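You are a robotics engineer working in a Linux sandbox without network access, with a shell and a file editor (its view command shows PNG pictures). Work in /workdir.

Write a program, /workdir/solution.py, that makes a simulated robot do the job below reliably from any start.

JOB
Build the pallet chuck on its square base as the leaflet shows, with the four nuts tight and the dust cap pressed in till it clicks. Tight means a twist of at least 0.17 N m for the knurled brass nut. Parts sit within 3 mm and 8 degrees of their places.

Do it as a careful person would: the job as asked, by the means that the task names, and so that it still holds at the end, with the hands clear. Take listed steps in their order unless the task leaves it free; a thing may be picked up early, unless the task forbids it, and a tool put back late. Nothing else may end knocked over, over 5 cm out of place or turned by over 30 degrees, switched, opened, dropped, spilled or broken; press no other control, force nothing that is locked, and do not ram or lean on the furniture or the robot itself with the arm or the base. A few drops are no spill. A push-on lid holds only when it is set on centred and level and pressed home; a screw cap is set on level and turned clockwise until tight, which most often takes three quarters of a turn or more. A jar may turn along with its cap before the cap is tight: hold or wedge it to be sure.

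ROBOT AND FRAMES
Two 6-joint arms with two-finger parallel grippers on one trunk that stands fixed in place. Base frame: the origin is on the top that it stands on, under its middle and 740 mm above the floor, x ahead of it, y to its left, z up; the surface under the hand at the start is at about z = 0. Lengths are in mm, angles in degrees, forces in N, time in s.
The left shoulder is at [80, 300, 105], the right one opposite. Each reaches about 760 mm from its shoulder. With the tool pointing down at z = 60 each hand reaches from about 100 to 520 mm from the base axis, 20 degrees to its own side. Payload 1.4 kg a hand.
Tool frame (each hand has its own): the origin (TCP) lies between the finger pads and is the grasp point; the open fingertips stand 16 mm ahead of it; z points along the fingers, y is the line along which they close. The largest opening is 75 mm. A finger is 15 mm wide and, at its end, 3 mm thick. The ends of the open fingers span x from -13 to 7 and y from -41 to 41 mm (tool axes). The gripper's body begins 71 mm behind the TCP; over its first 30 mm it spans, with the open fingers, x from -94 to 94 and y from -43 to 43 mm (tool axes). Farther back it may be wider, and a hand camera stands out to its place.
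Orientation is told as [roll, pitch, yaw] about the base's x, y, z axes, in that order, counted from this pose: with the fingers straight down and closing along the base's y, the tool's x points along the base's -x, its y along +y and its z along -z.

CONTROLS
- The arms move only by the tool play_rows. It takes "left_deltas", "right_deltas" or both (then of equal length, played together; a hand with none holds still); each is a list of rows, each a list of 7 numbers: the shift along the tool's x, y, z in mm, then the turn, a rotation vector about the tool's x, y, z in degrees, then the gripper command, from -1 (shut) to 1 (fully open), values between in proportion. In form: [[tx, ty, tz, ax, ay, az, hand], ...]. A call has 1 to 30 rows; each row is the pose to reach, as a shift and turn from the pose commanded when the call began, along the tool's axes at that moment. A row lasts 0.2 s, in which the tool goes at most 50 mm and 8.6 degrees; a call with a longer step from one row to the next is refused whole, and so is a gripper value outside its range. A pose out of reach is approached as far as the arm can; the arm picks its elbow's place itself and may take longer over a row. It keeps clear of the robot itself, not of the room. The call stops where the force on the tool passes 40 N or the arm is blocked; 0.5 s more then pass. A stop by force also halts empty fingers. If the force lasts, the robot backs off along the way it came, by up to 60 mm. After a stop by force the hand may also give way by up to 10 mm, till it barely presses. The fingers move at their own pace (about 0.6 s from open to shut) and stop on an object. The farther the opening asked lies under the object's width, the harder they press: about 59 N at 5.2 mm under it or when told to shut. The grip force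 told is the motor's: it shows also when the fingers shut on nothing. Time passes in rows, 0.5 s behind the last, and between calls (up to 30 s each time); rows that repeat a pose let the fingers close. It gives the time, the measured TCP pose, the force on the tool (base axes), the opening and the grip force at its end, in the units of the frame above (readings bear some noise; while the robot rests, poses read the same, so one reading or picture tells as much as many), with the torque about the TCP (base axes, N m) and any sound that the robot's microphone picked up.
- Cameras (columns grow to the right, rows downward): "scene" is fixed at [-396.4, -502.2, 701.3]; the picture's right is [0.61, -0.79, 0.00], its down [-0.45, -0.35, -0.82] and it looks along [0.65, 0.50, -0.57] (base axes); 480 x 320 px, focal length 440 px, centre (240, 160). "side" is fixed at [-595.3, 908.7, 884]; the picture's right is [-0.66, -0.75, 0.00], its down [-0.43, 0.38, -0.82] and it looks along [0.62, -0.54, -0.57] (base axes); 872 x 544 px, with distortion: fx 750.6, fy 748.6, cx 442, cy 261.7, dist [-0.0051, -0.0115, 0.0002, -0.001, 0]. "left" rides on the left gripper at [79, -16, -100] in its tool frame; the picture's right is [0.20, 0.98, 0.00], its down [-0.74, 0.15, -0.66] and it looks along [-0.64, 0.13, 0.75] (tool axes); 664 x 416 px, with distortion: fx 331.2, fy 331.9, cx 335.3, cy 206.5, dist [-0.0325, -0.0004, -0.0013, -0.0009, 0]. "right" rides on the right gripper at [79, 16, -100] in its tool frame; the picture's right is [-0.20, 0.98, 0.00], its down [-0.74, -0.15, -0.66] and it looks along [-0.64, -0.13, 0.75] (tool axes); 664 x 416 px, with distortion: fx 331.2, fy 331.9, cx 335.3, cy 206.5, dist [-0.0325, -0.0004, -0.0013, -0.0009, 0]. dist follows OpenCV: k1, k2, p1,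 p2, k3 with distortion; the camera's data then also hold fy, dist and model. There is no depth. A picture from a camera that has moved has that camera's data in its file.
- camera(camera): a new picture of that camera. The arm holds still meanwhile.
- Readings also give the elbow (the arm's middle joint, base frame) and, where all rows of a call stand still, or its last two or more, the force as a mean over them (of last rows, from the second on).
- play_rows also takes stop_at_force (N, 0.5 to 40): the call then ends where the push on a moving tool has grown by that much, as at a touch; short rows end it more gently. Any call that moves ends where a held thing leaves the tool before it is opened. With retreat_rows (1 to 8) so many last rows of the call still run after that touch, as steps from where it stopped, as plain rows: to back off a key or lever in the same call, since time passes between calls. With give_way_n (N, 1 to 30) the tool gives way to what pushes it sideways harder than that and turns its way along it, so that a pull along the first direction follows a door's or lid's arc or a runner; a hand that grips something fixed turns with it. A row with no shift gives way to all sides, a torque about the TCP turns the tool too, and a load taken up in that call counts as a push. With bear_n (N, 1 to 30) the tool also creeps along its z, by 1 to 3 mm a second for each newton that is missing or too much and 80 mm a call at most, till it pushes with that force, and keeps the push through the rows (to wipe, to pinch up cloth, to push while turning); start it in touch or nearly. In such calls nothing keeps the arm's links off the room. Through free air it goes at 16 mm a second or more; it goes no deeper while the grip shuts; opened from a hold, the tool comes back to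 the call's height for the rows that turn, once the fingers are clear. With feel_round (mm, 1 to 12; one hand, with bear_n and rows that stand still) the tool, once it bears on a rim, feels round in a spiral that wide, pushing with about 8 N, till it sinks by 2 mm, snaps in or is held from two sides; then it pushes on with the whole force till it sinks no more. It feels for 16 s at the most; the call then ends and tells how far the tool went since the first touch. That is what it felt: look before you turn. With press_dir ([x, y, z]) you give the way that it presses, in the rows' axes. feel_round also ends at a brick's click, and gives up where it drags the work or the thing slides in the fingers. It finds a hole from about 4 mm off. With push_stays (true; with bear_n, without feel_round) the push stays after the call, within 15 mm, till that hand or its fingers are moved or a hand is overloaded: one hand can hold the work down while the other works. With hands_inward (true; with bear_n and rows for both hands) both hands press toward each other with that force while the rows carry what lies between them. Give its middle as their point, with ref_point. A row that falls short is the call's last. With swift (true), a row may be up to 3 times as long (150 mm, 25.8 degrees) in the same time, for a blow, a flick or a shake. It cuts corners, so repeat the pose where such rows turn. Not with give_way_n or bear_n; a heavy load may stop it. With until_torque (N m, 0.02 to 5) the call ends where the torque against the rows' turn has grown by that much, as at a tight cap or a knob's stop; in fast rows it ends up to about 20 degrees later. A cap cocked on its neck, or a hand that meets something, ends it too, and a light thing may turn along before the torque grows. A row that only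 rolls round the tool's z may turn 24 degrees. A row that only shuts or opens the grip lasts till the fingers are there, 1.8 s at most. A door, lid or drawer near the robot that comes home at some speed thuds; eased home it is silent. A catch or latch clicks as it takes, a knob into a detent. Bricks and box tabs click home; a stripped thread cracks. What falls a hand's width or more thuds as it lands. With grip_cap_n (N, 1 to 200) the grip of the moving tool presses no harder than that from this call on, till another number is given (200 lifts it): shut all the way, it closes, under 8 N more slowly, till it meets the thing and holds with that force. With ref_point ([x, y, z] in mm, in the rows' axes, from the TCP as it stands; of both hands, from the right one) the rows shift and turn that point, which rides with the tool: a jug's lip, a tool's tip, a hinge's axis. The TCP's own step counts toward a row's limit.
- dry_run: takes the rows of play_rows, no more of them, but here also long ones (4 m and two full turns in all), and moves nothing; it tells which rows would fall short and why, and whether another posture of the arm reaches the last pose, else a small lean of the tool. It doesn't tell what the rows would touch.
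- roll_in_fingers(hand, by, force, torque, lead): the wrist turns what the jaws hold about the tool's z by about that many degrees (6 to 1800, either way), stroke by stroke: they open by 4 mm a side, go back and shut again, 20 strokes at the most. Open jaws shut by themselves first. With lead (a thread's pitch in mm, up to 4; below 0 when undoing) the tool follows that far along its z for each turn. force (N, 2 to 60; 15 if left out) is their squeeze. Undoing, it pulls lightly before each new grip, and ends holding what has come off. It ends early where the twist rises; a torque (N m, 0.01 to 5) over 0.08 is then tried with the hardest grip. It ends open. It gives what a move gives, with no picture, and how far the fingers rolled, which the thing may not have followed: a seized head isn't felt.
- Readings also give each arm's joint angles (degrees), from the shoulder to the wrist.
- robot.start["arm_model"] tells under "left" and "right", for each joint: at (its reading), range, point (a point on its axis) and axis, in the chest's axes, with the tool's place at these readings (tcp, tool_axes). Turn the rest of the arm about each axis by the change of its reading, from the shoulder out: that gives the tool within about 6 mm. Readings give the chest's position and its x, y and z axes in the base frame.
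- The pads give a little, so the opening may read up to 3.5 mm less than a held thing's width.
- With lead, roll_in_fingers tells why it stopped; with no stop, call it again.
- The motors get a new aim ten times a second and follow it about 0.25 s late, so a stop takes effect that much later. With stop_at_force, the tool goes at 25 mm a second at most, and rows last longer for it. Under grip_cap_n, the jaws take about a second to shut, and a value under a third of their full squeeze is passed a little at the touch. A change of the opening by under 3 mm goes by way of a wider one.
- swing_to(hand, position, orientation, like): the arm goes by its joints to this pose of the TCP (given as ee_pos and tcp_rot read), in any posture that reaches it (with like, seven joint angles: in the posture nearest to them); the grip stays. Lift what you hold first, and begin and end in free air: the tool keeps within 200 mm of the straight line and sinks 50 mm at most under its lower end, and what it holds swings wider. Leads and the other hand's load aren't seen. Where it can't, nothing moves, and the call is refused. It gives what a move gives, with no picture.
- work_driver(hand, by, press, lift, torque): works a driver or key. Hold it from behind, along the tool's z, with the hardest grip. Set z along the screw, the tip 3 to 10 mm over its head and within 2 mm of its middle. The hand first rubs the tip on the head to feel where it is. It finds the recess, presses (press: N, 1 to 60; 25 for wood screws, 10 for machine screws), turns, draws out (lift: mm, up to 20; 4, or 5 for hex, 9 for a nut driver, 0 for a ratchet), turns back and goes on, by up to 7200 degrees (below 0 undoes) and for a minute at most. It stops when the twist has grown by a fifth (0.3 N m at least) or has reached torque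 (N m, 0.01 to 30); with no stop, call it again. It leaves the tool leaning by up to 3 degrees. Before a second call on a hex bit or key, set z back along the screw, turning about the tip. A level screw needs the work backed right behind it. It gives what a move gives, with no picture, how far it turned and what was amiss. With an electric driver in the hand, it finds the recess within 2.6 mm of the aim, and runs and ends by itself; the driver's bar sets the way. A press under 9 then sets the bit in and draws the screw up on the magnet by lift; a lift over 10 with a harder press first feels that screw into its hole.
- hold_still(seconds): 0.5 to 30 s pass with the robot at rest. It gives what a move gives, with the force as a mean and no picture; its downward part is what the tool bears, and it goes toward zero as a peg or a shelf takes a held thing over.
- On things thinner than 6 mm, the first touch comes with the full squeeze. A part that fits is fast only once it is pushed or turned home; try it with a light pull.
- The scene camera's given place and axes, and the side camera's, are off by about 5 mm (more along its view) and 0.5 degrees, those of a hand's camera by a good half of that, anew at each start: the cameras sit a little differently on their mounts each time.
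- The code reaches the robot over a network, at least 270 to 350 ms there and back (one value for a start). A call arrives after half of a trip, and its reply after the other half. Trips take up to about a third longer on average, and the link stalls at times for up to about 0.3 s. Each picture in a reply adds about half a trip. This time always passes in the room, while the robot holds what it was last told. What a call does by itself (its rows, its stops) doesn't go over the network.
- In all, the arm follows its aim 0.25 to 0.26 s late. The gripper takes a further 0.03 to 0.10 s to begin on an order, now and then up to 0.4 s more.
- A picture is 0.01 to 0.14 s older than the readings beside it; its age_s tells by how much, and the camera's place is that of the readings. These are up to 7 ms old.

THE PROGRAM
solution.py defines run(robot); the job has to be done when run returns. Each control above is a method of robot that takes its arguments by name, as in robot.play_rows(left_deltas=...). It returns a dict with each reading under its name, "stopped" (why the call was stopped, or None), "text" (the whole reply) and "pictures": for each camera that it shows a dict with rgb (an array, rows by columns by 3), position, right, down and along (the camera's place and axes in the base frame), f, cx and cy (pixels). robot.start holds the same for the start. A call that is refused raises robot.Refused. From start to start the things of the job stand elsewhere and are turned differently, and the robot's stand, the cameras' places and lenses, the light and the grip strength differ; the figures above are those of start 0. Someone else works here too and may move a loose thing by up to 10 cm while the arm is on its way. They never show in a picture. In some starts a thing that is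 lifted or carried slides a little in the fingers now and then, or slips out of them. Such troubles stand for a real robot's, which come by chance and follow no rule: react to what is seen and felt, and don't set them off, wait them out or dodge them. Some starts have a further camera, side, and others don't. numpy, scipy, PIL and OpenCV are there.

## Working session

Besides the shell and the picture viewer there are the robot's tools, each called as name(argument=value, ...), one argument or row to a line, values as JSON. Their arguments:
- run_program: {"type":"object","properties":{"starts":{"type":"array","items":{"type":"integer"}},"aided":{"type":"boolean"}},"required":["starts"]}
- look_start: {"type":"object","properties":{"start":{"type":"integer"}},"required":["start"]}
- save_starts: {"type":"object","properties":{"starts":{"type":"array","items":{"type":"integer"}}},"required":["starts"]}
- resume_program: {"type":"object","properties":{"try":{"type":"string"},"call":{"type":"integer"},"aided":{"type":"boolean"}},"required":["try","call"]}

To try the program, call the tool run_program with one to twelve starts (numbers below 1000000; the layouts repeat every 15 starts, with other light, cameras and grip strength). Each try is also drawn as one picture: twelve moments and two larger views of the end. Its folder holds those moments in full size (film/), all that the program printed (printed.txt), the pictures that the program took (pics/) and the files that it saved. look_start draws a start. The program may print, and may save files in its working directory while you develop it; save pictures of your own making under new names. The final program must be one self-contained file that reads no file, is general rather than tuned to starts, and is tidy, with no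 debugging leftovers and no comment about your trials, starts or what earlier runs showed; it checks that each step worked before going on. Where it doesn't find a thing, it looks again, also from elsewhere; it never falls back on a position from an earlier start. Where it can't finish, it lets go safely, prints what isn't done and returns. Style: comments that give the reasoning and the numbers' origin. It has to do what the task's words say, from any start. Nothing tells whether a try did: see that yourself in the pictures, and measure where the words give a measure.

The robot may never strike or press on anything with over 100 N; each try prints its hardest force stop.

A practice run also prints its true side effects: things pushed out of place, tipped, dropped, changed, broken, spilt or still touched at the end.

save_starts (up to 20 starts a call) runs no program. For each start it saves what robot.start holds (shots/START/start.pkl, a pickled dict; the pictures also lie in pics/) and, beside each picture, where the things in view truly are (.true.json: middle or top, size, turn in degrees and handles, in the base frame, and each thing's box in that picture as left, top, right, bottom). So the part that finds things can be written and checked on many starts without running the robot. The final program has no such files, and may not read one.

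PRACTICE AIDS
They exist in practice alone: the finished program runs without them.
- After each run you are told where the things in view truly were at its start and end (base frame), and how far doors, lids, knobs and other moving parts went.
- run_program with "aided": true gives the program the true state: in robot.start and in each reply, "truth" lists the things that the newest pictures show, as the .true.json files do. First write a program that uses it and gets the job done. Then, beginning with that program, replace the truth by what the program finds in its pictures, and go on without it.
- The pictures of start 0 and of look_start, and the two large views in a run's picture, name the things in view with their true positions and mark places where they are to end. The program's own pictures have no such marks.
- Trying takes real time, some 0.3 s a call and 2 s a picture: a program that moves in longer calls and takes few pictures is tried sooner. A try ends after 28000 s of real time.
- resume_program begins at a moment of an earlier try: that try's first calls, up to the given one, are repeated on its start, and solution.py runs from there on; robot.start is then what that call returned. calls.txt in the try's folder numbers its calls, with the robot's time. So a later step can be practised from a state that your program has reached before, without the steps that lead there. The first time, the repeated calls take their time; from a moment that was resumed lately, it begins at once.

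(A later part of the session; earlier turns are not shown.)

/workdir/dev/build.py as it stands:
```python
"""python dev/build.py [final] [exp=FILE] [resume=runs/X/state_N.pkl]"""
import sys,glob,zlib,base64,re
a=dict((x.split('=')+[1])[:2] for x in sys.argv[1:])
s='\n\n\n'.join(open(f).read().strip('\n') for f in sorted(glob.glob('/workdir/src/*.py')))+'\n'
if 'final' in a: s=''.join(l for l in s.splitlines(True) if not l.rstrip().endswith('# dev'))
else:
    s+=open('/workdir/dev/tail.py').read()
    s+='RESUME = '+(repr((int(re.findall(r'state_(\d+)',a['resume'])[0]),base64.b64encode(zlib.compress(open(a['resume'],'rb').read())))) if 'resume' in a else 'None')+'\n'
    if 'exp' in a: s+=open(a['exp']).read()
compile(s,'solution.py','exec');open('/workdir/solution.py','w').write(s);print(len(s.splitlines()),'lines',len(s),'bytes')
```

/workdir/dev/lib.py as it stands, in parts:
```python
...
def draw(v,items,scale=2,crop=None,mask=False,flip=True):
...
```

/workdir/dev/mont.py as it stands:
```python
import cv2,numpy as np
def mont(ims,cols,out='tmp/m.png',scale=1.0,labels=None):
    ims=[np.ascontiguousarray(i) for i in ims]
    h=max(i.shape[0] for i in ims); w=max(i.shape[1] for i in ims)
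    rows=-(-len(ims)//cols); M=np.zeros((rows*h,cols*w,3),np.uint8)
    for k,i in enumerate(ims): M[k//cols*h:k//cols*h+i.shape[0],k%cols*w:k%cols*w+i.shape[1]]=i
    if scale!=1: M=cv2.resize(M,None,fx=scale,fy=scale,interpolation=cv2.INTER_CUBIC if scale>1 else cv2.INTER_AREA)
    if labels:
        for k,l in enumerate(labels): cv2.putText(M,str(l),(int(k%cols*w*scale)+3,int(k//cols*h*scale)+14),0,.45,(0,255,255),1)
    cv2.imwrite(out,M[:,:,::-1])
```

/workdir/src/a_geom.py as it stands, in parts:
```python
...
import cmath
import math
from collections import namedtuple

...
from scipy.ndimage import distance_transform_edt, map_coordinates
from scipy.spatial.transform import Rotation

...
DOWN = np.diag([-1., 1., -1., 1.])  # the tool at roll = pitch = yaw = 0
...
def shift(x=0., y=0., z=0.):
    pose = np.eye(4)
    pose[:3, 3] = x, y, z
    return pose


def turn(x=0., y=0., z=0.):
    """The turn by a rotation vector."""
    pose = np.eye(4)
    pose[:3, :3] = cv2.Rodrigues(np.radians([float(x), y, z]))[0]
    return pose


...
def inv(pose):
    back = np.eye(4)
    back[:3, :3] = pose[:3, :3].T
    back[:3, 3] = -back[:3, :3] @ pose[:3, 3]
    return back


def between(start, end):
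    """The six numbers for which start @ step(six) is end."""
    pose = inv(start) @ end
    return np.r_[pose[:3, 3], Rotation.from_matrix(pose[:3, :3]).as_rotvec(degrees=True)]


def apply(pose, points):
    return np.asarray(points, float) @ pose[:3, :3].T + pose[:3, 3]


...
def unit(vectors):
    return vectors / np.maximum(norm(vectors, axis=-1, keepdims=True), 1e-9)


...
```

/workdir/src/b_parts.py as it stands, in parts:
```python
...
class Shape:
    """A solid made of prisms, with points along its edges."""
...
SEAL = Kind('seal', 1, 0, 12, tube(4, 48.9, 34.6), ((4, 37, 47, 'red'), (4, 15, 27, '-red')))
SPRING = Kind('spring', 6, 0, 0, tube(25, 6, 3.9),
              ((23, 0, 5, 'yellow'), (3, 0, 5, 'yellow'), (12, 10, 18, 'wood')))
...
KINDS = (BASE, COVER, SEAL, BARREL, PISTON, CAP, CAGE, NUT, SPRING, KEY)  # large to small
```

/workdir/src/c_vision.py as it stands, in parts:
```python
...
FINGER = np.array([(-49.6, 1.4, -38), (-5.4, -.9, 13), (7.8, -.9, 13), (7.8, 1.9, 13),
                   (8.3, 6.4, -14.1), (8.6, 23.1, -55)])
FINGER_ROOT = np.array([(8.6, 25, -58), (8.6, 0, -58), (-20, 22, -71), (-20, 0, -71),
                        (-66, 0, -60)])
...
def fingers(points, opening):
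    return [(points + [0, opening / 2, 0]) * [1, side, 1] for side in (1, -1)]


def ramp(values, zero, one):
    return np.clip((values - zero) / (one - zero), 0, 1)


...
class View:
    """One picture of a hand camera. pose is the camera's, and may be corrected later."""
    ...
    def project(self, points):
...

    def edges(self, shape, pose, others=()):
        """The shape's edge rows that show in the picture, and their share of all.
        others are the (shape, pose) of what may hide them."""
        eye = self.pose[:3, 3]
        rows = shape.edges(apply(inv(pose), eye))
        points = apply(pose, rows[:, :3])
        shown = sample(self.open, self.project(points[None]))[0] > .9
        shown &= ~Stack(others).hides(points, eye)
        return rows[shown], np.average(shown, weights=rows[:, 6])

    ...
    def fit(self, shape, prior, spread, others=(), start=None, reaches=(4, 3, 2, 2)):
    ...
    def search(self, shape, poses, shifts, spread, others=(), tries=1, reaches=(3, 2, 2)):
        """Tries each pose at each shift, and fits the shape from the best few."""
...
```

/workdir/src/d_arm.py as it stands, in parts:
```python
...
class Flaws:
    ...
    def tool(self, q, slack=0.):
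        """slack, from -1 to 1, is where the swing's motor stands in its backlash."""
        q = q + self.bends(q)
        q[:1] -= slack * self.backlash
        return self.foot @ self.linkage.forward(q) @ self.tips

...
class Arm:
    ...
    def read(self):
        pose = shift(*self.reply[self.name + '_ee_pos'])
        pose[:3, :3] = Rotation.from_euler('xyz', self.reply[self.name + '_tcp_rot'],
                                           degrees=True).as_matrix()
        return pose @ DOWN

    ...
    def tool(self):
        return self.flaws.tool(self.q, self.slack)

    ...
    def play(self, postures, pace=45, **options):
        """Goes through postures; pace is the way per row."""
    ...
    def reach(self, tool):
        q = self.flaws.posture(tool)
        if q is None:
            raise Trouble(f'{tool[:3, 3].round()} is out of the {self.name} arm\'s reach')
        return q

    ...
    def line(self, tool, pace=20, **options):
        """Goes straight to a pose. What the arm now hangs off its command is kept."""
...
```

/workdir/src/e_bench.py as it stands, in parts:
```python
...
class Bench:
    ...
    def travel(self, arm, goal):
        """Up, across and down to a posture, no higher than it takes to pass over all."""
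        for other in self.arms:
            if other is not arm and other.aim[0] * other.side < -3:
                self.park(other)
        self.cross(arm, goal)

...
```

```bash
cd /workdir && cat > dev/show.py <<'E'
"""python dev/show.py RUN pattern... [s=scale c=crop n=cols raw=1]"""
exec(open('/workdir/dev/lib.py').read())
a=dict(x.split('=') for x in sys.argv[2:] if '=' in x);pats=[x for x in sys.argv[2:] if '=' not in x]
fs=[f for p in pats for f in sorted(glob.glob(f'/workdir/runs/{sys.argv[1]}/tr/{p}*.pkl'))]
ims=[];L=[]
for f in fs:
    v,items,m=loadtr(f);sc=float(a.get('s',2));c=int(a.get('c',0))
    im=cv2.resize(v.rgb,None,fx=sc,fy=sc,interpolation=cv2.INTER_CUBIC);cen=np.array([332,208])*sc
    for k,(sh,T) in enumerate(items):
        rows=v.edges(sh,T,[it for j,it in enumerate(items) if j!=k])[0]
        if not len(rows): continue
        uv=(v.project(apply(T,rows[:,:3]))+.5)*sc-.5
        if k==0: cen=(uv.max(0)+uv.min(0))/2
        if 'raw' not in a:
            for u in uv: cv2.circle(im,(int(round(u[0])),int(round(u[1]))),1 if sc>2 else 0,[(0,255,0),(255,0,255),(0,255,255)][k%3],-1)
    if 'tip' in a: cen=v.project(apply(m['tool'],[0,0,15]))*sc
    if c:
        x=int(np.clip(cen[0]-c//2,0,im.shape[1]-c));y=int(np.clip(cen[1]-c//2,0,im.shape[0]-c));im=im[y:y+c,x:x+c]
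    ims.append(im[::-1,::-1]);L.append(f.split('/')[-3].split('start')[1]+':'+os.path.basename(f)[:-4])
mont(ims,int(a.get('n',4)),labels=L);print(len(ims))
E
cat >> dev/lib.py <<'E'
class _U(pickle.Unpickler):
    def persistent_load(self, p):
        return None if p == 'robot' else globals()[p[1:]] if p[0] == 'c' else KINDS[int(p[1:])] if p[0] == 'k' else KINDS[int(p[1:])].shape
def load(f): return _U(open(f,'rb')).load()
def loadjob(f):
    job=load(f);job.clutter=np.float32(job.CELL*distance_transform_edt(np.arange(50)>=job.clutter[...,None]));return job
def loadtr(f):
    d,items,m=load(f);png=d['png']
    if isinstance(png,str): png=load(os.path.join(os.path.dirname(os.path.dirname(f)),png))[0]['png']
    v=View(dict(rgb=cv2.imdecode(png,1),f=d['focal'][0],fy=d['focal'][1],cx=d['centre'][0]+.5,cy=d['centre'][1]+.5,dist=d['distortion']),d['pose'],m['wood'])
    v.open=np.float32(np.unpackbits(d['open']).reshape(v.open.shape));return v,items,m
def say(*a): print(*a)
def trace(tag,v,items,fit=None,*more): print(tag,*(np.round([fit.score,fit.shown],2) if fit else ()),*more)
def state(a): return ''
def checkpoint(j): pass
E
python dev/show.py 007_start0 '*' s=1 n=3
```

```text
3
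```

View /workdir/tmp/m.png

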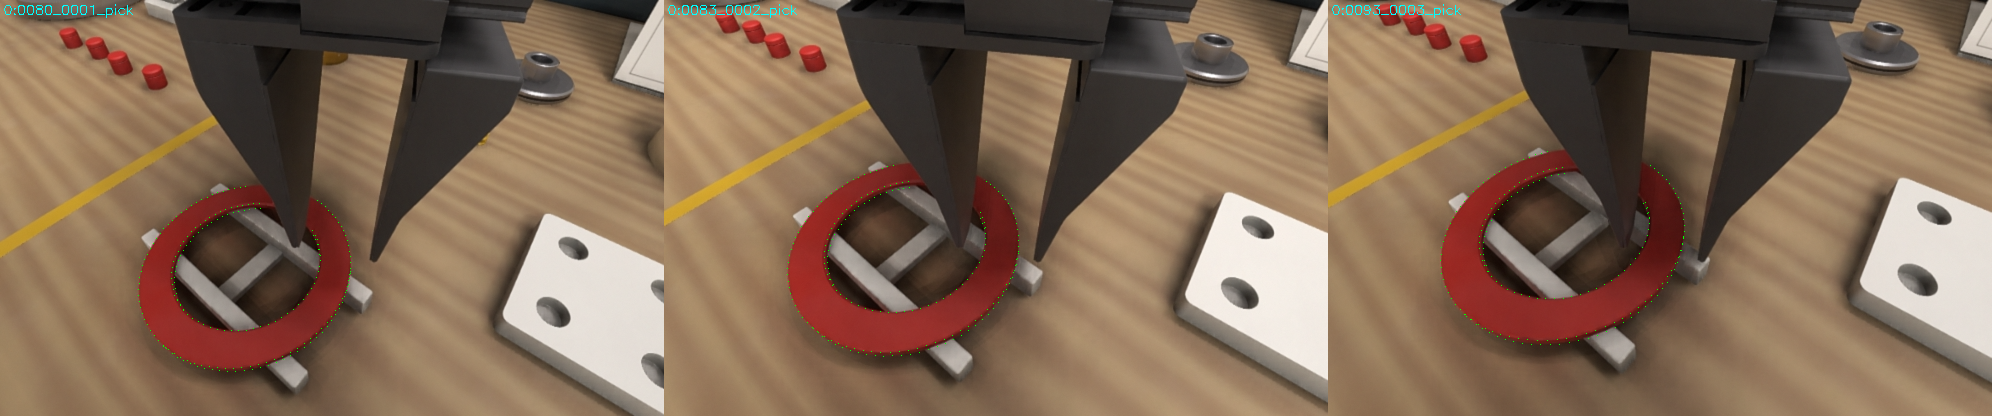

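```bash
cd /workdir && sed -n '110,400p' runs/007_start6/log.txt | grep -E "PLAN|grip|down|end|done" | cut -c1-100; python dev/show.py 007_start6 '*done' s=2 c=400 n=5
```

```text
227 grip 11.10 27.10 lag[-0.9 0.4 0. ] F[-1. 1. -0.] w11.1
254 down 31.50 [ 1.2 -0. 11. -0.1 -0.3 -0.1] lag[-0.9 -0.1 1.4] F[ 0. -2. 2.] w11.1
255 down 29.00 [ 1.2 -0. 10.9 -0.2 -0.2 0.2] lag[ 0.2 -0.4 5.2] F[ 1. -1. 4.] w11.1
256 end [ 1.2 -1. 11.1 -0.1 -0.2 0.1]
260 done 0.13 0.89 [-0.3 -0.2 0.3 -0.7 -0.5 0. ]
260 PLAN spring 1.11 left [214.2 299.2] 8.00
273 grip 11.20 27.70 lag[-0.6 1. 0.4] F[-0. 0. -0.] w11.2
298 down 31.50 [-0.1 -0. 10.2 -0.1 -0.3 0.1] lag[-1.5 -0.4 -0. ] F[ 0. -2. 0.] w11.2
299 down 29.00 [ 0.5 1.1 8.5 0.2 -0.5 -0.1] lag[-1.3 -0.5 1.5] F[-0. -1. 1.] w11.2
300 down 26.50 [ 0.3 0.6 5.2 0. -0.1 -0.2] lag[-0.5 -0.3 2.2] F[-1. 0. 1.] w11.2
301 down 24.00 [ 0.2 0.5 0.9 0. -0. 0.1] lag[ 0.2 -0. 1.1] F[2. 0. 0.] w11.2
302 down 21.50 [ 0.4 0.1 0.4 0. -0.1 0.2] lag[ 0.1 -0.5 2. ] F[0. 1. 1.] w11.2
303 down 20.00 [ 0.4 -0. -0.4 0. -0. 0.2] lag[ 0.3 -0.8 3.6] F[-1. 1. 0.] w11.2
304 end [ 0.4 0.5 -0.6 -0. -0. 0.3]
308 done 0.67 0.77 [-0.6 0.4 0.3 0.6 -0.5 -0. ]
308 PLAN spring 2.27 left [484.8 126. ] 8.00
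327 grip 11.10 27.30 lag[-1.1 -0.1 1. ] F[ 1. -0. 2.] w11.1
353 down 31.50 [ 0.4 0.3 9.1 -0. 0. 0. ] lag[-1. -0.1 0.2] F[ 1. -1. 0.] w11.0
354 down 29.00 [ 0.5 0.3 8.4 -0. 0. 0. ] lag[-0.8 -0.5 1.7] F[ 1. -0. 0.] w11.0
355 down 26.50 [ 0.3 0.4 4.6 -0. -0.2 0. ] lag[-0.4 -0.5 1.7] F[ 2. -0. 1.] w11.0
356 down 24.00 [ 0.2 0.4 3.5 -0. -0.2 0.1] lag[-0.3 -0.4 3.2] F[ 0. -1. 2.] w11.0
357 down 21.50 [ 0.2 0.4 3.3 -0. -0.2 0.1] lag[ 0.2 -0.1 6.9] F[ 2. -2. 6.] w11.0
358 end [ 0. 0.8 2.6 -0.2 -0.2 0.1]
362 done 0.70 0.77 [-0.5 0.6 1. 1.2 -1.3 -0. ]
362 PLAN spring 3.51 left [454.5 6.8] 16.00
381 grip 11.20 27.20 lag[-1.3 0.3 0.9] F[-1. 1. 0.] w11.2
398 down 31.50 [-0.1 0.1 9.8 -0. 0. 0.1] lag[-1.6 0.6 1.5] F[-1. 1. 0.] w11.2
399 down 29.00 [ 0.2 0.5 9.8 -0.1 -0.1 0. ] lag[-1.1 1.2 4.4] F[0. 0. 2.] w11.2
400 end [-0.2 0.5 10. -0.2 0. 0.2]
404 done 0.12 0.87 [ 0.3 0.4 -0.1 1.4 -0.3 0.1]
404 PLAN barrel 1.06 left [438.1 308.7] 0.00
423 grip 15.80 51.90 lag[-1.3 -0.9 1.2] F[ 0. -1. 0.] w15.8
460 down 31.50 [-1.7 0.6 7.7 0.1 0.2 0. ] lag[-0.3 -7.1 7.6] F[-2. -1. 2.] w15.9
461 down 29.00 [-1.2 0.6 7.4 0.1 0.1 0.1] lag[-1.1 -6.4 12.1] F[-1. -1. 8.] w15.9
462 end [-4.9 -2.3 8.1 -2. 2.8 -0.3]
466 done 0.32 0.78 [ 0.7 -0.5 0.3 -1. -4.6 -0.2]
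466 PLAN piston 12.14 left [507.2 521. ] 16.00
481 grip 27.60 52.10 lag[-0.3 0.1 -3.3] F[2. 0. 0.] w27.6
506 down 59.50 [-0.5 -0.1 13.2 -0.1 0. 0. ] lag[-3.8 5.6 -4.2] F[ 0. -0. -2.] w27.6
507 down 57.00 [-0.6 0.3 12.8 0. 0. -0.1] lag[-4.3 6. -1.4] F[-1. 1. -1.] w27.6
508 end [-0.6 0.1 12.9 -0.1 -0.1 0.1]
512 done 0.40 0.88 [-0.2 -0.4 1.7 -1.7 -1.4 -0.5]
512 PLAN ball cage 1.21 left [395.8 509.6] 0.00
532 grip 38.50 35.70 lag[-1.4 1.2 -1. ] F[-3. -1. -0.] w38.5
558 down 71.50 [-0.6 -0.2 16.6 -0. 0. 0.1] lag[-10.1 14.2 -0.7] F[-1. 2. -1.] w38.4
559 down 69.00 [-0.7 -0.3 15.6 -0. 0. 0.1] lag[-10.7 14.5 2.2] F[-1. 2. 0.] w38.4
560 end [-1.1 0.5 15.9 -0.6 0.4 -0.1]
564 done 0.64 0.96 [ 0.2 1.2 -1. -3.4 0.5 0.3]
10
```

View /workdir/tmp/m.png

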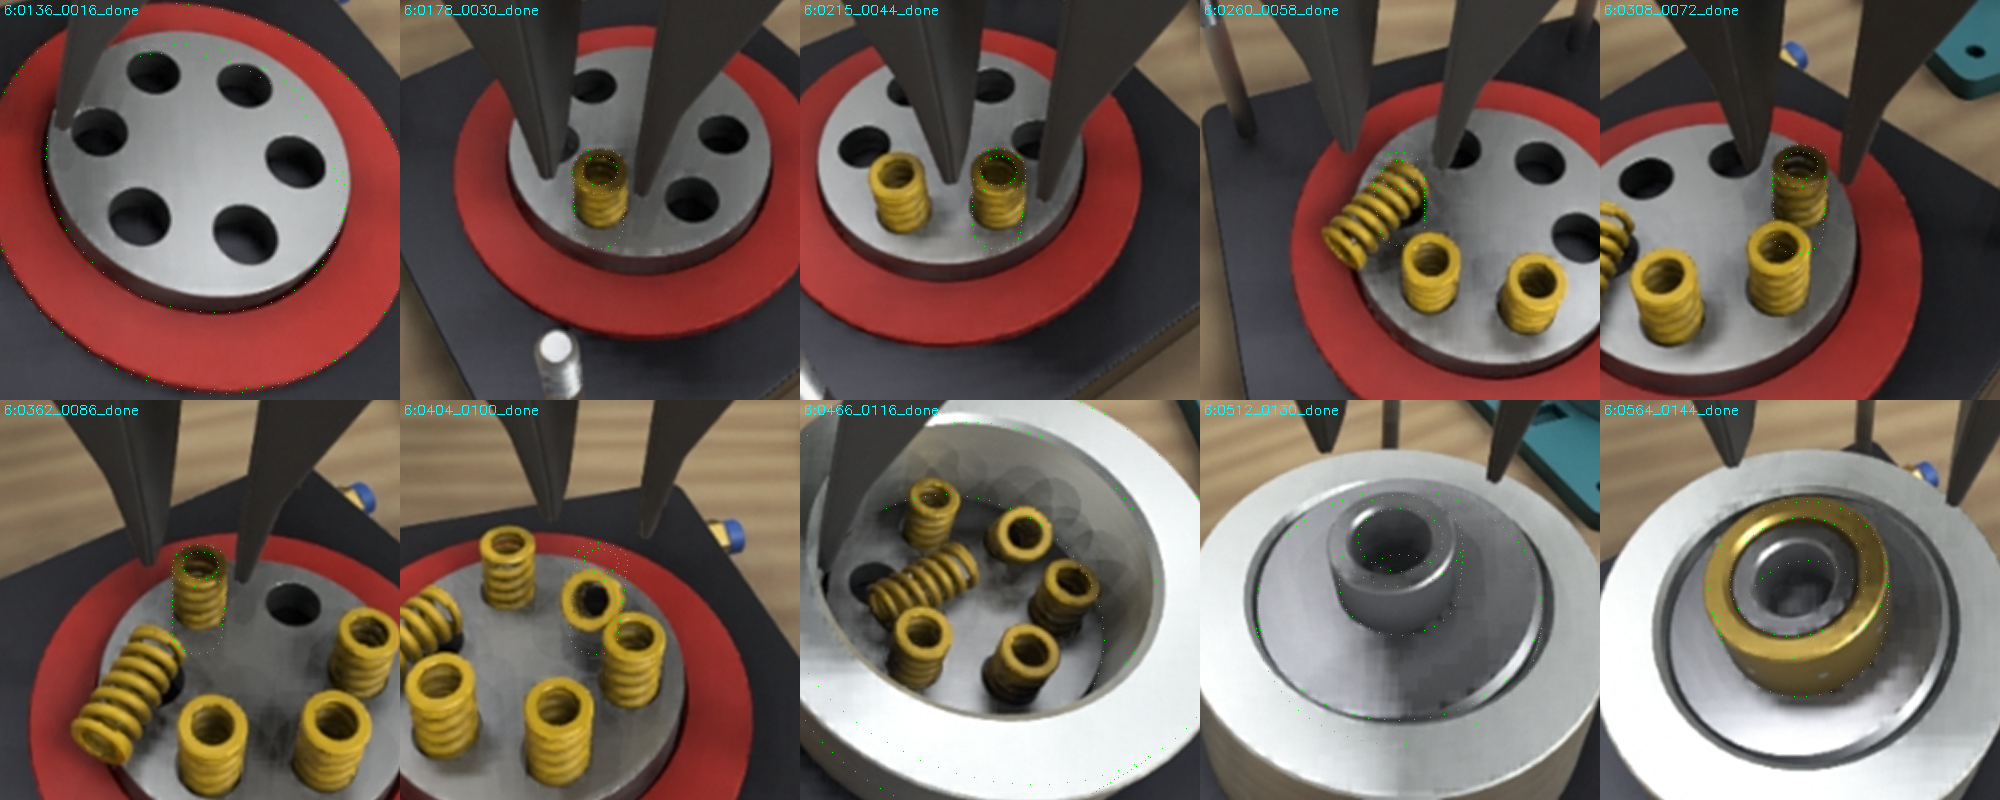

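```bash
cd /workdir && python dev/show.py 007_start6 '0146*' '0162*held' '0174*held' '0132*held' '0424*' '0425*' '0462*held' '0508*held' '0560*held' s=3 c=480 n=4 tip=1; grep -c . runs/007_start6/texts.txt; sed -n '147,151p' runs/007_start6/texts.txt; grep -E "^(4[2-6][0-9]|5[3-5][0-9]) (lift|held|base|above)" runs/007_start6/log.txt | cut -c1-100
```

```text
8
564
147 play_rows {'grip_cap_n': 200} ["left joints allow a turn about the tool's z of: [120.0, -120.0]"]
148 play_rows {'grip_cap_n': 200} ["left joints allow a turn about the tool's z of: [120.0, -120.0]"]
149 play_rows {'grip_cap_n': 30} ["left joints allow a turn about the tool's z of: [120.0, -120.0]"]
150 play_rows {'grip_cap_n': 30} ["left joints allow a turn about the tool's z of: [120.0, -120.0]"]
151 camera {'camera': 'left'} ['taken']
424 lift 15.80 lag[-1. 1.6 -8.3] F[-0. 0. -3.] w15.8
425 held 0.26 0.78 [ 1.7 0.4 0.3 0.8 -1.5 -0. ]
427 held 0.42 0.77 [ 1.2 1.2 -0.1 1.8 0.2 -0. ]
427 base 0.56 0.43 [-0.4 -0. 0.4 -0. 0.1 0.3]
429 above [-0.7 -0.1 61.1 -0. 0. 0.1] lag[ 0.2 4. -5.6] F[-1. 0. -5.] w15.8
430 held 0.47 0.74 [ 0.6 0.2 -0.2 -0.1 0.6 0. ]
430 base 0.56 0.46 [-0.2 -0.2 0.2 -0. -0. -0. ]
439 above [-4.4 2.6 14.4 0.5 1. -0. ] lag[-25.2 49.5 0.2] F[-2. 9. 3.] w15.8
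440 held 0.80 0.74 [ 1.2 0.5 -0.8 -1.3 1. 0. ]
440 base 0.58 0.54 [ 0.5 -3.8 0.4 -0.5 0.1 -0.4]
449 above [-7.5 2.2 8.4 0.4 1.7 0. ] lag[ 24.4 -18.5 2.1] F[ 3. -2. 3.] w15.9
450 held 0.37 0.72 [-0.9 -0.1 -0.1 0.3 1.4 -0. ]
450 base 0.51 0.52 [-1.9 5.7 -0.6 0.8 0.4 -0.1]
459 above [-1.9 1. 7.7 0.2 0.3 0.1] lag[ 0.9 -8.3 5.2] F[-1. -2. 4.] w15.9
462 held 0.56 0.73 [-0.6 -1.5 0.3 -2. 2.2 0. ]
462 base 0.57 0.53 [ 3.6 -0.4 -0.3 -0.2 -0.4 0.4]
466 base 0.48 0.83 [-0.7 -0.3 0.5 -0. 0.1 -0.1]
533 lift 38.50 lag[-1.5 0.3 -5.2] F[ 1. -0. -2.] w38.5
534 held 0.64 0.65 [-0.5 0. -0.1 0.1 0.3 -0. ]
536 held 0.33 0.65 [ 0.4 0.4 0. -0.1 1.1 0. ]
536 base 0.72 0.69 [-0.2 -0.1 -0.4 -0. -0.1 0. ]
537 above [-0.8 0.5 22.7 0.4 0.4 0. ] lag[-0.6 2.4 -1.9] F[ 1. -1. 0.] w38.4
538 held 0.34 0.63 [-0. 0.1 0. -0.3 0.2 -0. ]
538 base 0.72 0.68 [ 0.1 -0.4 0.1 -0.1 0. -0. ]
547 above [-0.9 0.3 20.3 0. -0.1 0. ] lag[-7.5 10.8 1.5] F[-0. 1. -0.] w38.4
548 held 0.29 0.63 [-0.1 -0. -0. -0.1 0.1 0. ]
548 base 0.71 0.67 [-0. -0.8 0. -0.1 0. 0.1]
557 above [-0.6 -0.3 16.7 -0. 0. 0.1] lag[-9.3 14.1 -2.1] F[-3. 4. -1.] w38.4
```

View /workdir/tmp/m.png

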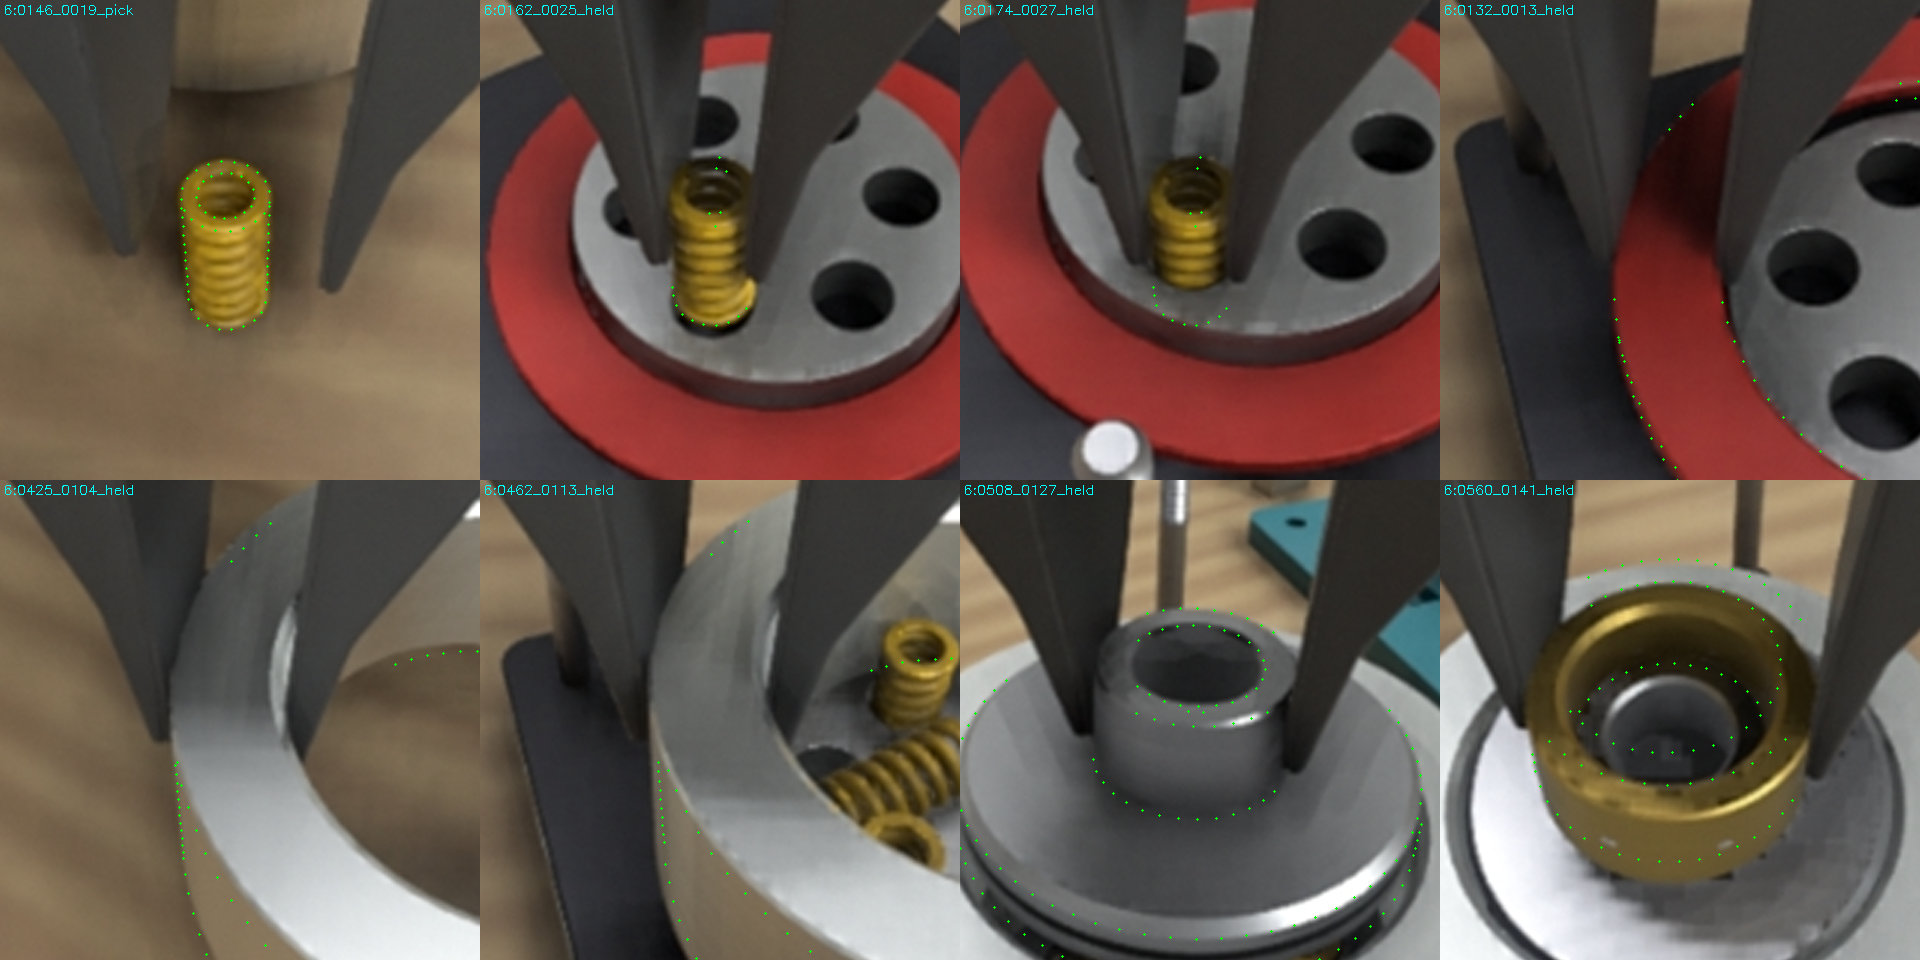

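```bash
cd /workdir
cat > tmp/x2.py <<'E'
def experiment(job):
    arm = job.arms[0]; rng = np.random.default_rng(1); D = []
    for P, roll in (((300, 100, 110), -30), ((420, 250, 90), 50)):
        arm.asked = 20; job.travel(arm, arm.reach(shift(*P) @ turn(z=roll) @ DOWN))
        for k in range(60):
            d = rng.normal(size=6) * rng.choice([.08, .25, .6]) * [1, 1, 1, 2, 2, 2]
            arm.play([arm.aim + d] * (1 + k % 3)); D.append((1 + k % 3, arm.aim, arm.q, arm.reply['left_joint angles']))
            if k % 10 == 0: arm.play([arm.aim]); D.append((0, arm.aim, arm.q, arm.reply['left_joint angles']))
    pickle.dump(D, open('D.pkl', 'wb'))
E
python dev/build.py exp=tmp/x2.py resume=runs/007_start0/state_54.pkl; sed -n '53,56p' runs/007_start0/calls.txt | cut -c1-150
```

```text
1249 lines 185701 bytes
53 107.0 s play_rows
54 107.3 s camera
55 140.9 s play_rows
56 142.1 s play_rows
```

resume_program(
  try="007_start0",
  call=54,
)

```text
start 0: the program ran to its end; ended at 277 s after 134 calls; force stops 0; side effects: none; picture: runs/008_start0/film.png
truly, at the start (base frame, mm): square chuck base middle [332.0, 98.0, 41.0], turned -91.0 degrees; yellow die spring middle [188.0, 47.0, 13.0], turned -55.0 degrees; yellow die spring middle [77.0, 147.0, 13.0], turned -102.0 degrees; yellow die spring middle [117.0, 111.0, 13.0], turned -55.0 degrees; yellow die spring middle [359.0, 386.0, 13.0], turned -73.0 degrees; yellow die spring middle [470.0, 451.0, 13.0], turned -109.0 degrees; yellow die spring middle [455.0, 87.0, 13.0], turned -1.0 degrees; red seal middle [181.0, 436.0, 14.0], turned -92.0 degrees; chuck barrel middle [433.0, 233.0, 17.0], turned -95.0 degrees; steel piston middle [468.0, 378.0, 13.0], turned -98.0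 degrees; brass ball cage middle [402.0, 556.0, 9.0], turned -68.0 degrees; teal chuck cover middle [422.0, -79.0, 13.0], turned -96.0 degrees; steel key block middle [144.0, 4.0, 14.0], turned 21.0 degrees; steel key block middle [229.0, -130.0, 14.0], turned -128.0 degrees; steel key block middle [181.0, -208.0, 14.0], turned 63.0 degrees; steel key block middle [305.0, -119.0, 14.0], turned 90.0 degrees
truly, at the end (base frame, mm): square chuck base middle [332.0, 98.0, 41.0], turned -91.0 degrees; yellow die spring middle [188.0, 47.0, 13.0], turned -55.0 degrees; yellow die spring middle [77.0, 147.0, 13.0], turned -102.0 degrees; yellow die spring middle [117.0, 111.0, 13.0], turned -55.0 degrees; yellow die spring middle [359.0, 386.0, 13.0], turned -73.0 degrees; yellow die spring middle [470.0, 451.0, 13.0], turned -109.0 degrees; yellow die spring middle [455.0, 87.0, 13.0], turned -1.0 degrees; red seal middle [181.0, 436.0, 14.0], turned -92.0 degrees; chuck barrel middle [433.0, 233.0, 17.0], turned -95.0 degrees; steel piston middle [468.0, 378.0, 13.0], turned -98.0 degrees; brass ball cage middle [402.0, 556.0, 9.0], turned -68.0 degrees; teal chuck cover middle [422.0, -79.0, 13.0], turned -96.0 degrees; steel key block middle [144.0, 4.0, 14.0], turned 21.0 degrees; steel key block middle [229.0, -130.0, 14.0], turned -128.0 degrees; steel key block middle [181.0, -208.0, 14.0], turned 63.0 degrees; steel key block middle [305.0, -119.0, 14.0], turned 90.0 degrees
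```

```bash
cd /workdir; cat runs/008_start0/log.txt; cat > tmp/o1.py <<'E'
exec(open('dev/lib.py').read())
D=pickle.load(open('runs/008_start0/D.pkl','rb'))
A=np.array([d[1] for d in D]);Q=np.array([d[2] for d in D]);n=np.array([d[0] for d in D])
ims=[]
for j in range(6):
    im=np.full((400,400,3),255,np.uint8);s=1.5 if j<3 else 3
    cv2.line(im,(0,200),(400,200),(200,200,200));cv2.line(im,(200,0),(200,400),(200,200,200))
    for i in range(1,len(D)):
        x=A[i,j]-Q[i-1,j];y=A[i,j]-Q[i,j]
        cv2.circle(im,(int(200+200*x/s),int(200-200*y/s*3)),2,[(0,0,0),(255,0,0),(0,160,0),(0,0,255)][n[i]],-1 if i<66 else 1)
    ims.append(im)
mont(ims,3,labels=[f'j{j+1} x=aim-q_before (+-{1.5 if j<3 else 3}) y=aim-q_after (x3)' for j in range(6)])
print([ (Q[i]-Q[i-1]).round(2) for i in range(len(D)) if n[i]==0][:6])
E
python tmp/o1.py
```

```text
188 END real 196 sim 277
[array([ 0.  , -0.  , -0.02,  0.02,  0.  ,  0.  ]), array([-0.01, -0.06,  0.05, -0.08,  0.01,  0.01]), array([ 0.  , -0.03,  0.02,  0.01,  0.  , -0.  ]), array([0., 0., 0., 0., 0., 0.]), array([0., 0., 0., 0., 0., 0.]), array([0., 0., 0., 0., 0., 0.])]
```

View /workdir/tmp/m.png

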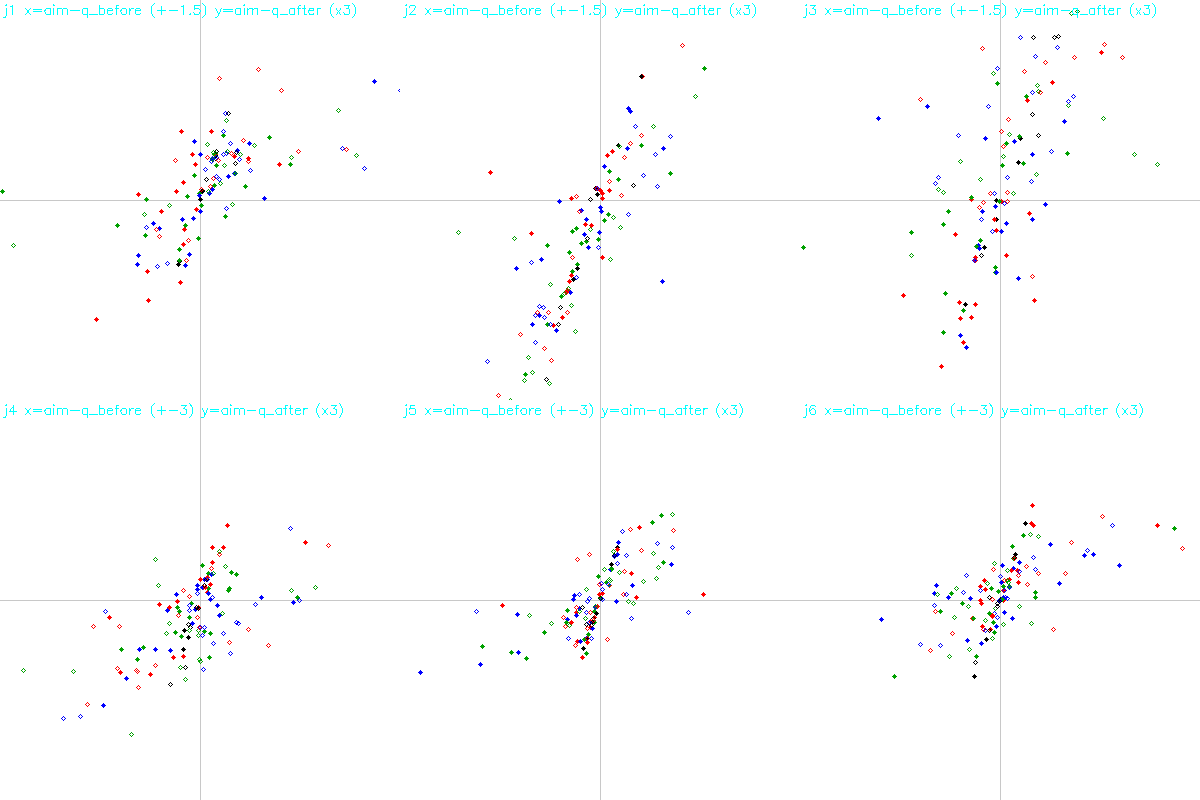

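```bash
cd /workdir && python - <<'E'
p='/workdir/src/c_vision.py';s=open(p).read()
s=s.replace('''def ramp(values''','''class Hull:
    """A convex body that can hide edges."""

    def __init__(self, corners):
        self.faces = ConvexHull(corners).equations

    def hides(self, points, eye):
        lines = points[:, None] + unit(eye - points)[:, None] * Shape.MARCH[2:, None]
        return ((lines @ self.faces[:, :3].T + self.faces[:, 3]).max(2) < .6).any(1)


def ramp(values''')
s=s.replace('''    def edges(self, shape, pose, others=()):''','''    def unblocked(self):
        """The same picture with the fingers left in, for what lies between them."""
        view = copy.copy(self)
        view.open = np.pad(np.ones_like(self.open[3:-3, 3:-3]), 3)
        return view

    def edges(self, shape, pose, others=()):''')
open(p,'w').write(s)
p='/workdir/src/a_geom.py';s=open(p).read()
s=s.replace("import math\n","import copy\nimport math\n").replace("from scipy.spatial.transform","from scipy.spatial import ConvexHull\nfrom scipy.spatial.transform")
open(p,'w').write(s)
E
cat > tmp/o2.py <<'E'
exec(open('dev/lib.py').read())
ims=[]
for f in sorted(glob.glob('runs/007_start6/tr/*held.pkl')):
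    v,items,m=loadtr(f);sh,T=items[0];k=[k for k in KINDS if k.shape is sh][0];tool=m['tool']
    u=v.unblocked();others=[(Hull(b),tool) for b in fingers(np.vstack([FINGER,FINGER_ROOT]),m['opening']+3)]
    t0=time.time()
    piv=tool@shift(z=10)
    poses=[piv@turn(y=a)@inv(piv)@T for a in (-8,-4,0,4,8)]
    shifts=np.array([(x,0,z) for x in np.arange(-4,4.1,1) for z in np.arange(-4,9,.7)])@tool[:3,:3].T
    fit=u.search(sh,poses,shifts,(3,.5,3,3,4,.01),others,tries=3)
    f0=u.fit(sh,T,(.7,.3,.5,1,1,.01),others)
    rel=lambda P:between(np.eye(4),DOWN@inv(tool)@P@shift(z=sh.height))[:5]
    print(f[-18:-14],k.name[:4],'%.2f %.2f'%(f0.score,f0.shown),rel(f0.pose).round(1),'| %.2f'%fit.score,rel(fit.pose).round(1),round(time.time()-t0,1))
    if k is not SPRING and k is not SEAL and len(ims)<15: ims.append(draw(u,[(sh,fit.pose)],1.5,400))
mont(ims,5)
E
python tmp/o2.py
```

```text
0111 seal 0.76 0.81 [  0.2 -41.1 -10.5  -1.3  -1.3] | 0.76 [  0.4 -41.  -10.7  -1.6  -1.5] 0.1
0113 seal 0.80 0.82 [  0.5 -41.  -10.7  -1.4  -1.3] | 0.81 [  0.5 -41.  -10.8  -1.5  -1.4] 0.0
0116 seal 0.81 0.81 [  0.5 -41.  -10.7  -1.6  -1.3] | 0.81 [  0.5 -41.  -10.7  -1.6  -1.3] 0.0
0120 seal 0.84 0.80 [  0.6 -41.  -10.8  -1.7  -1.2] | 0.84 [  0.6 -41.  -10.9  -1.8  -1.3] 0.0
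0127 seal 0.86 0.80 [  0.6 -41.  -10.8  -1.6  -1.4] | 0.86 [  0.6 -41.  -10.8  -1.6  -1.4] 0.1
0132 seal 0.87 0.80 [  0.6 -41.  -10.9  -1.7  -1.3] | 0.87 [  0.6 -41.  -10.9  -1.7  -1.3] 0.1
0151 spri 0.46 0.61 [-0.4  0.5 -3.5  0.   0.4] | 0.53 [ 0.6  0.6 -4.6  0.2  1.7] 0.0
0153 spri 0.52 0.61 [-0.4  0.7 -3.6 -0.2  0.4] | 0.53 [ 0.2  0.9 -4.4 -0.6  0.7] 0.0
0156 spri 0.52 0.61 [-0.4  0.7 -3.7  0.   0.2] | 0.55 [ 1.4  1.1 -6.1 -0.6  1.6] 0.0
0162 spri 0.58 0.61 [-0.5  0.7 -3.6  0.2  0. ] | 0.61 [ 0.5  0.9 -4.9 -0.2  0.8] 0.0
0174 spri 0.43 0.61 [-0.4  0.6 -3.6  0.1  0.1] | 0.42 [ 0.6  0.9 -5.   0.  -1.9] 0.0
0190 spri 0.43 0.61 [-0.4  0.4 -3.1 -0.4 -0.3] | 0.54 [-0.8  0.4 -3.   0.  -6.2] 0.0
0192 spri 0.48 0.61 [-0.6  0.4 -3.1  0.2 -0.5] | 0.56 [-0.8  0.1 -3.4  1.4 -1.9] 0.0
0199 spri 0.45 0.61 [-0.6  0.4 -3.1  0.4 -0.4] | 0.53 [ 2.6  1.1 -8.  -1.5  9.3] 0.0
0203 spri 0.57 0.60 [-0.5  0.4 -3.1  0.6 -0.5] | 0.59 [ 1.1  0.6 -5.2  0.1  5.8] 0.0
0211 spri 0.52 0.60 [-0.6  0.3 -3.1  0.9 -0.3] | 0.59 [ 2.2  0.9 -6.9  0.  -8.3] 0.0
0229 spri 0.62 0.77 [-2.2  0.2 -3.8  0.  -0.9] | 0.63 [-2.7  0.1 -3.1  0.4 -1.5] 0.0
0231 spri 0.53 0.66 [-2.2  0.2 -3.9  0.3 -0.9] | 0.59 [-0.1  0.6 -6.3 -0.5  4.2] 0.0
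0234 spri 0.56 0.66 [-2.2  0.2 -3.9  0.6 -0.9] | 0.61 [ 0.   0.6 -6.6 -0.4  4.7] 0.0
0244 spri 0.57 0.65 [-2.2  0.2 -3.8  0.7 -1. ] | 0.61 [-0.2  0.6 -6.5 -0.6  6.1] 0.0
0256 spri 0.56 0.66 [-2.2  0.1 -3.8  0.5 -1.2] | 0.60 [-0.5  0.5 -5.9 -0.7  4.5] 0.0
0275 spri 0.41 0.66 [-0.3  0.8 -3.5 -0.4  8.4] | 0.55 [-2.4  0.2 -1.7  0.7  5.1] 0.0
0277 spri 0.47 0.68 [-0.4  0.6 -3.5  0.   8.3] | 0.52 [ 2.  -0.3 -5.5  2.5 13.2] 0.0
0280 spri 0.50 0.68 [-0.4  0.8 -3.5 -0.2  8.3] | 0.51 [-0.   0.9 -4.1 -0.4  8.6] 0.0
0290 spri 0.57 0.66 [-0.4  0.8 -3.5 -0.4  8.4] | 0.57 [ 0.6  0.8 -4.7  0.  10.4] 0.0
0304 spri 0.31 0.68 [-0.4  1.  -3.5 -0.3  8.3] | 0.36 [-0.9  0.4 -3.6  1.1  5.9] 0.0
0329 spri 0.34 0.68 [-0.8  0.6 -5.1 -0.3  8.5] | 0.59 [-3.7  0.1 -5.5  0.7  0.3] 0.0
0331 spri 0.48 0.68 [-1.1 -0.  -5.2  0.8  8.3] | 0.55 [ 0.5 -0.3 -8.3  2.3 12.1] 0.0
0335 spri 0.42 0.68 [-1.2  0.6 -5.1 -0.4  8.2] | 0.56 [-0.6  0.5 -8.3 -0.1  9.9] 0.0
0343 spri 0.43 0.68 [-1.1  0.6 -5.1 -0.5  8.4] | 0.56 [ 0.9  0.3 -9.2  0.2 19.5] 0.0
0358 spri 0.36 0.66 [-1.   1.  -5.1 -0.2  8.3] | 0.46 [-0.9  0.8 -8.8  0.4  2.8] 0.0
0383 spri 0.42 0.76 [ 0.5 -0.  -4.3  0.2 16.4] | 0.58 [-0.5  0.1 -2.   0.2 10.1] 0.0
0385 spri 0.47 0.73 [ 0.4 -0.5 -4.4  1.2 16.3] | 0.59 [ 0.   0.4 -2.8 -0.5  9.9] 0.0
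0387 spri 0.43 0.73 [ 0.6 -0.1 -4.4  0.4 16.5] | 0.51 [-0.1  0.1 -2.6  0.2  9.7] 0.0
0396 spri 0.39 0.73 [ 0.6  0.3 -4.3 -0.4 16.4] | 0.59 [ 4.4  0.7 -5.6 -1.4 26.7] 0.0
0400 spri 0.38 0.73 [ 0.5  0.3 -4.3 -0.4 16.8] | 0.56 [ 4.2  0.9 -5.4 -1.8 26.3] 0.0
0425 barr 0.36 0.83 [  1.3 -41.3  -0.    0.4   0.1] | 0.76 [  3.8 -40.2  -2.3  -0.1  -0.4] 0.0
0427 barr 0.57 0.84 [  2.6 -41.2  -0.9   1.8  -0.1] | 0.82 [  3.8 -40.4  -1.9   0.6   0.1] 0.0
0430 barr 0.58 0.83 [  2.6 -41.1  -0.9   1.8  -0.1] | 0.82 [  3.9 -40.3  -1.9   0.6   0.2] 0.1
0440 barr 0.82 0.82 [  3.6 -40.3  -1.8   0.8   0.2] | 0.85 [  3.6 -40.2  -2.1   0.4  -0.2] 0.0
0450 barr 0.67 0.84 [  4.  -40.3   0.2   0.1   5.2] | 0.82 [  4.3 -40.1   0.7  -0.2   6.6] 0.0
0462 barr 0.82 0.83 [  4.5 -40.2   0.4  -0.6   6.3] | 0.82 [  4.4 -40.1   0.6  -0.3   6.5] 0.0
0483 pist 0.51 0.89 [ 0.3  0.1 -3.  -0.1 16.3] | 0.52 [ 0.5  0.2 -3.4 -0.3 15.9] 0.0
0485 pist 0.60 0.88 [ 0.4 -0.  -2.8  0.2 16.2] | 0.60 [ 0.5 -0.1 -3.   0.4 16.1] 0.0
0491 pist 0.56 0.88 [ 0.3 -0.  -2.7  0.2 16.3] | 0.56 [ 0.3 -0.  -2.8  0.3 16.3] 0.0
0501 pist 0.54 0.88 [ 0.3 -0.1 -2.7  0.3 16.5] | 0.54 [ 0.3 -0.1 -2.7  0.4 16.5] 0.0
0508 pist 0.59 0.88 [ 0.2  0.  -2.5  0.1 16.2] | 0.60 [ 0.2  0.  -2.6  0.1 16.3] 0.0
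0534 ball 0.61 0.90 [-1.4  0.6 -1.5 -0.1  0.2] | 0.61 [-1.4  0.6 -1.6 -0.1  0.2] 0.0
0536 ball 0.34 0.96 [-0.6  1.  -1.5 -0.2  1.4] | 0.66 [-1.6  1.  -6.7 -0.9 -2.3] 0.0
0538 ball 0.35 0.95 [-0.5  1.  -1.5 -0.3  1.4] | 0.67 [-1.6  1.  -6.7 -0.8 -2.2] 0.0
0548 ball 0.34 0.95 [-0.6  1.1 -1.5 -0.5  1.6] | 0.68 [-1.7  1.1 -6.4 -0.7 -2.4] 0.0
0560 ball 0.40 0.95 [-0.6  1.3 -1.6 -1.3  1.9] | 0.68 [-1.5  1.  -6.8 -0.6 -2. ] 0.0
```

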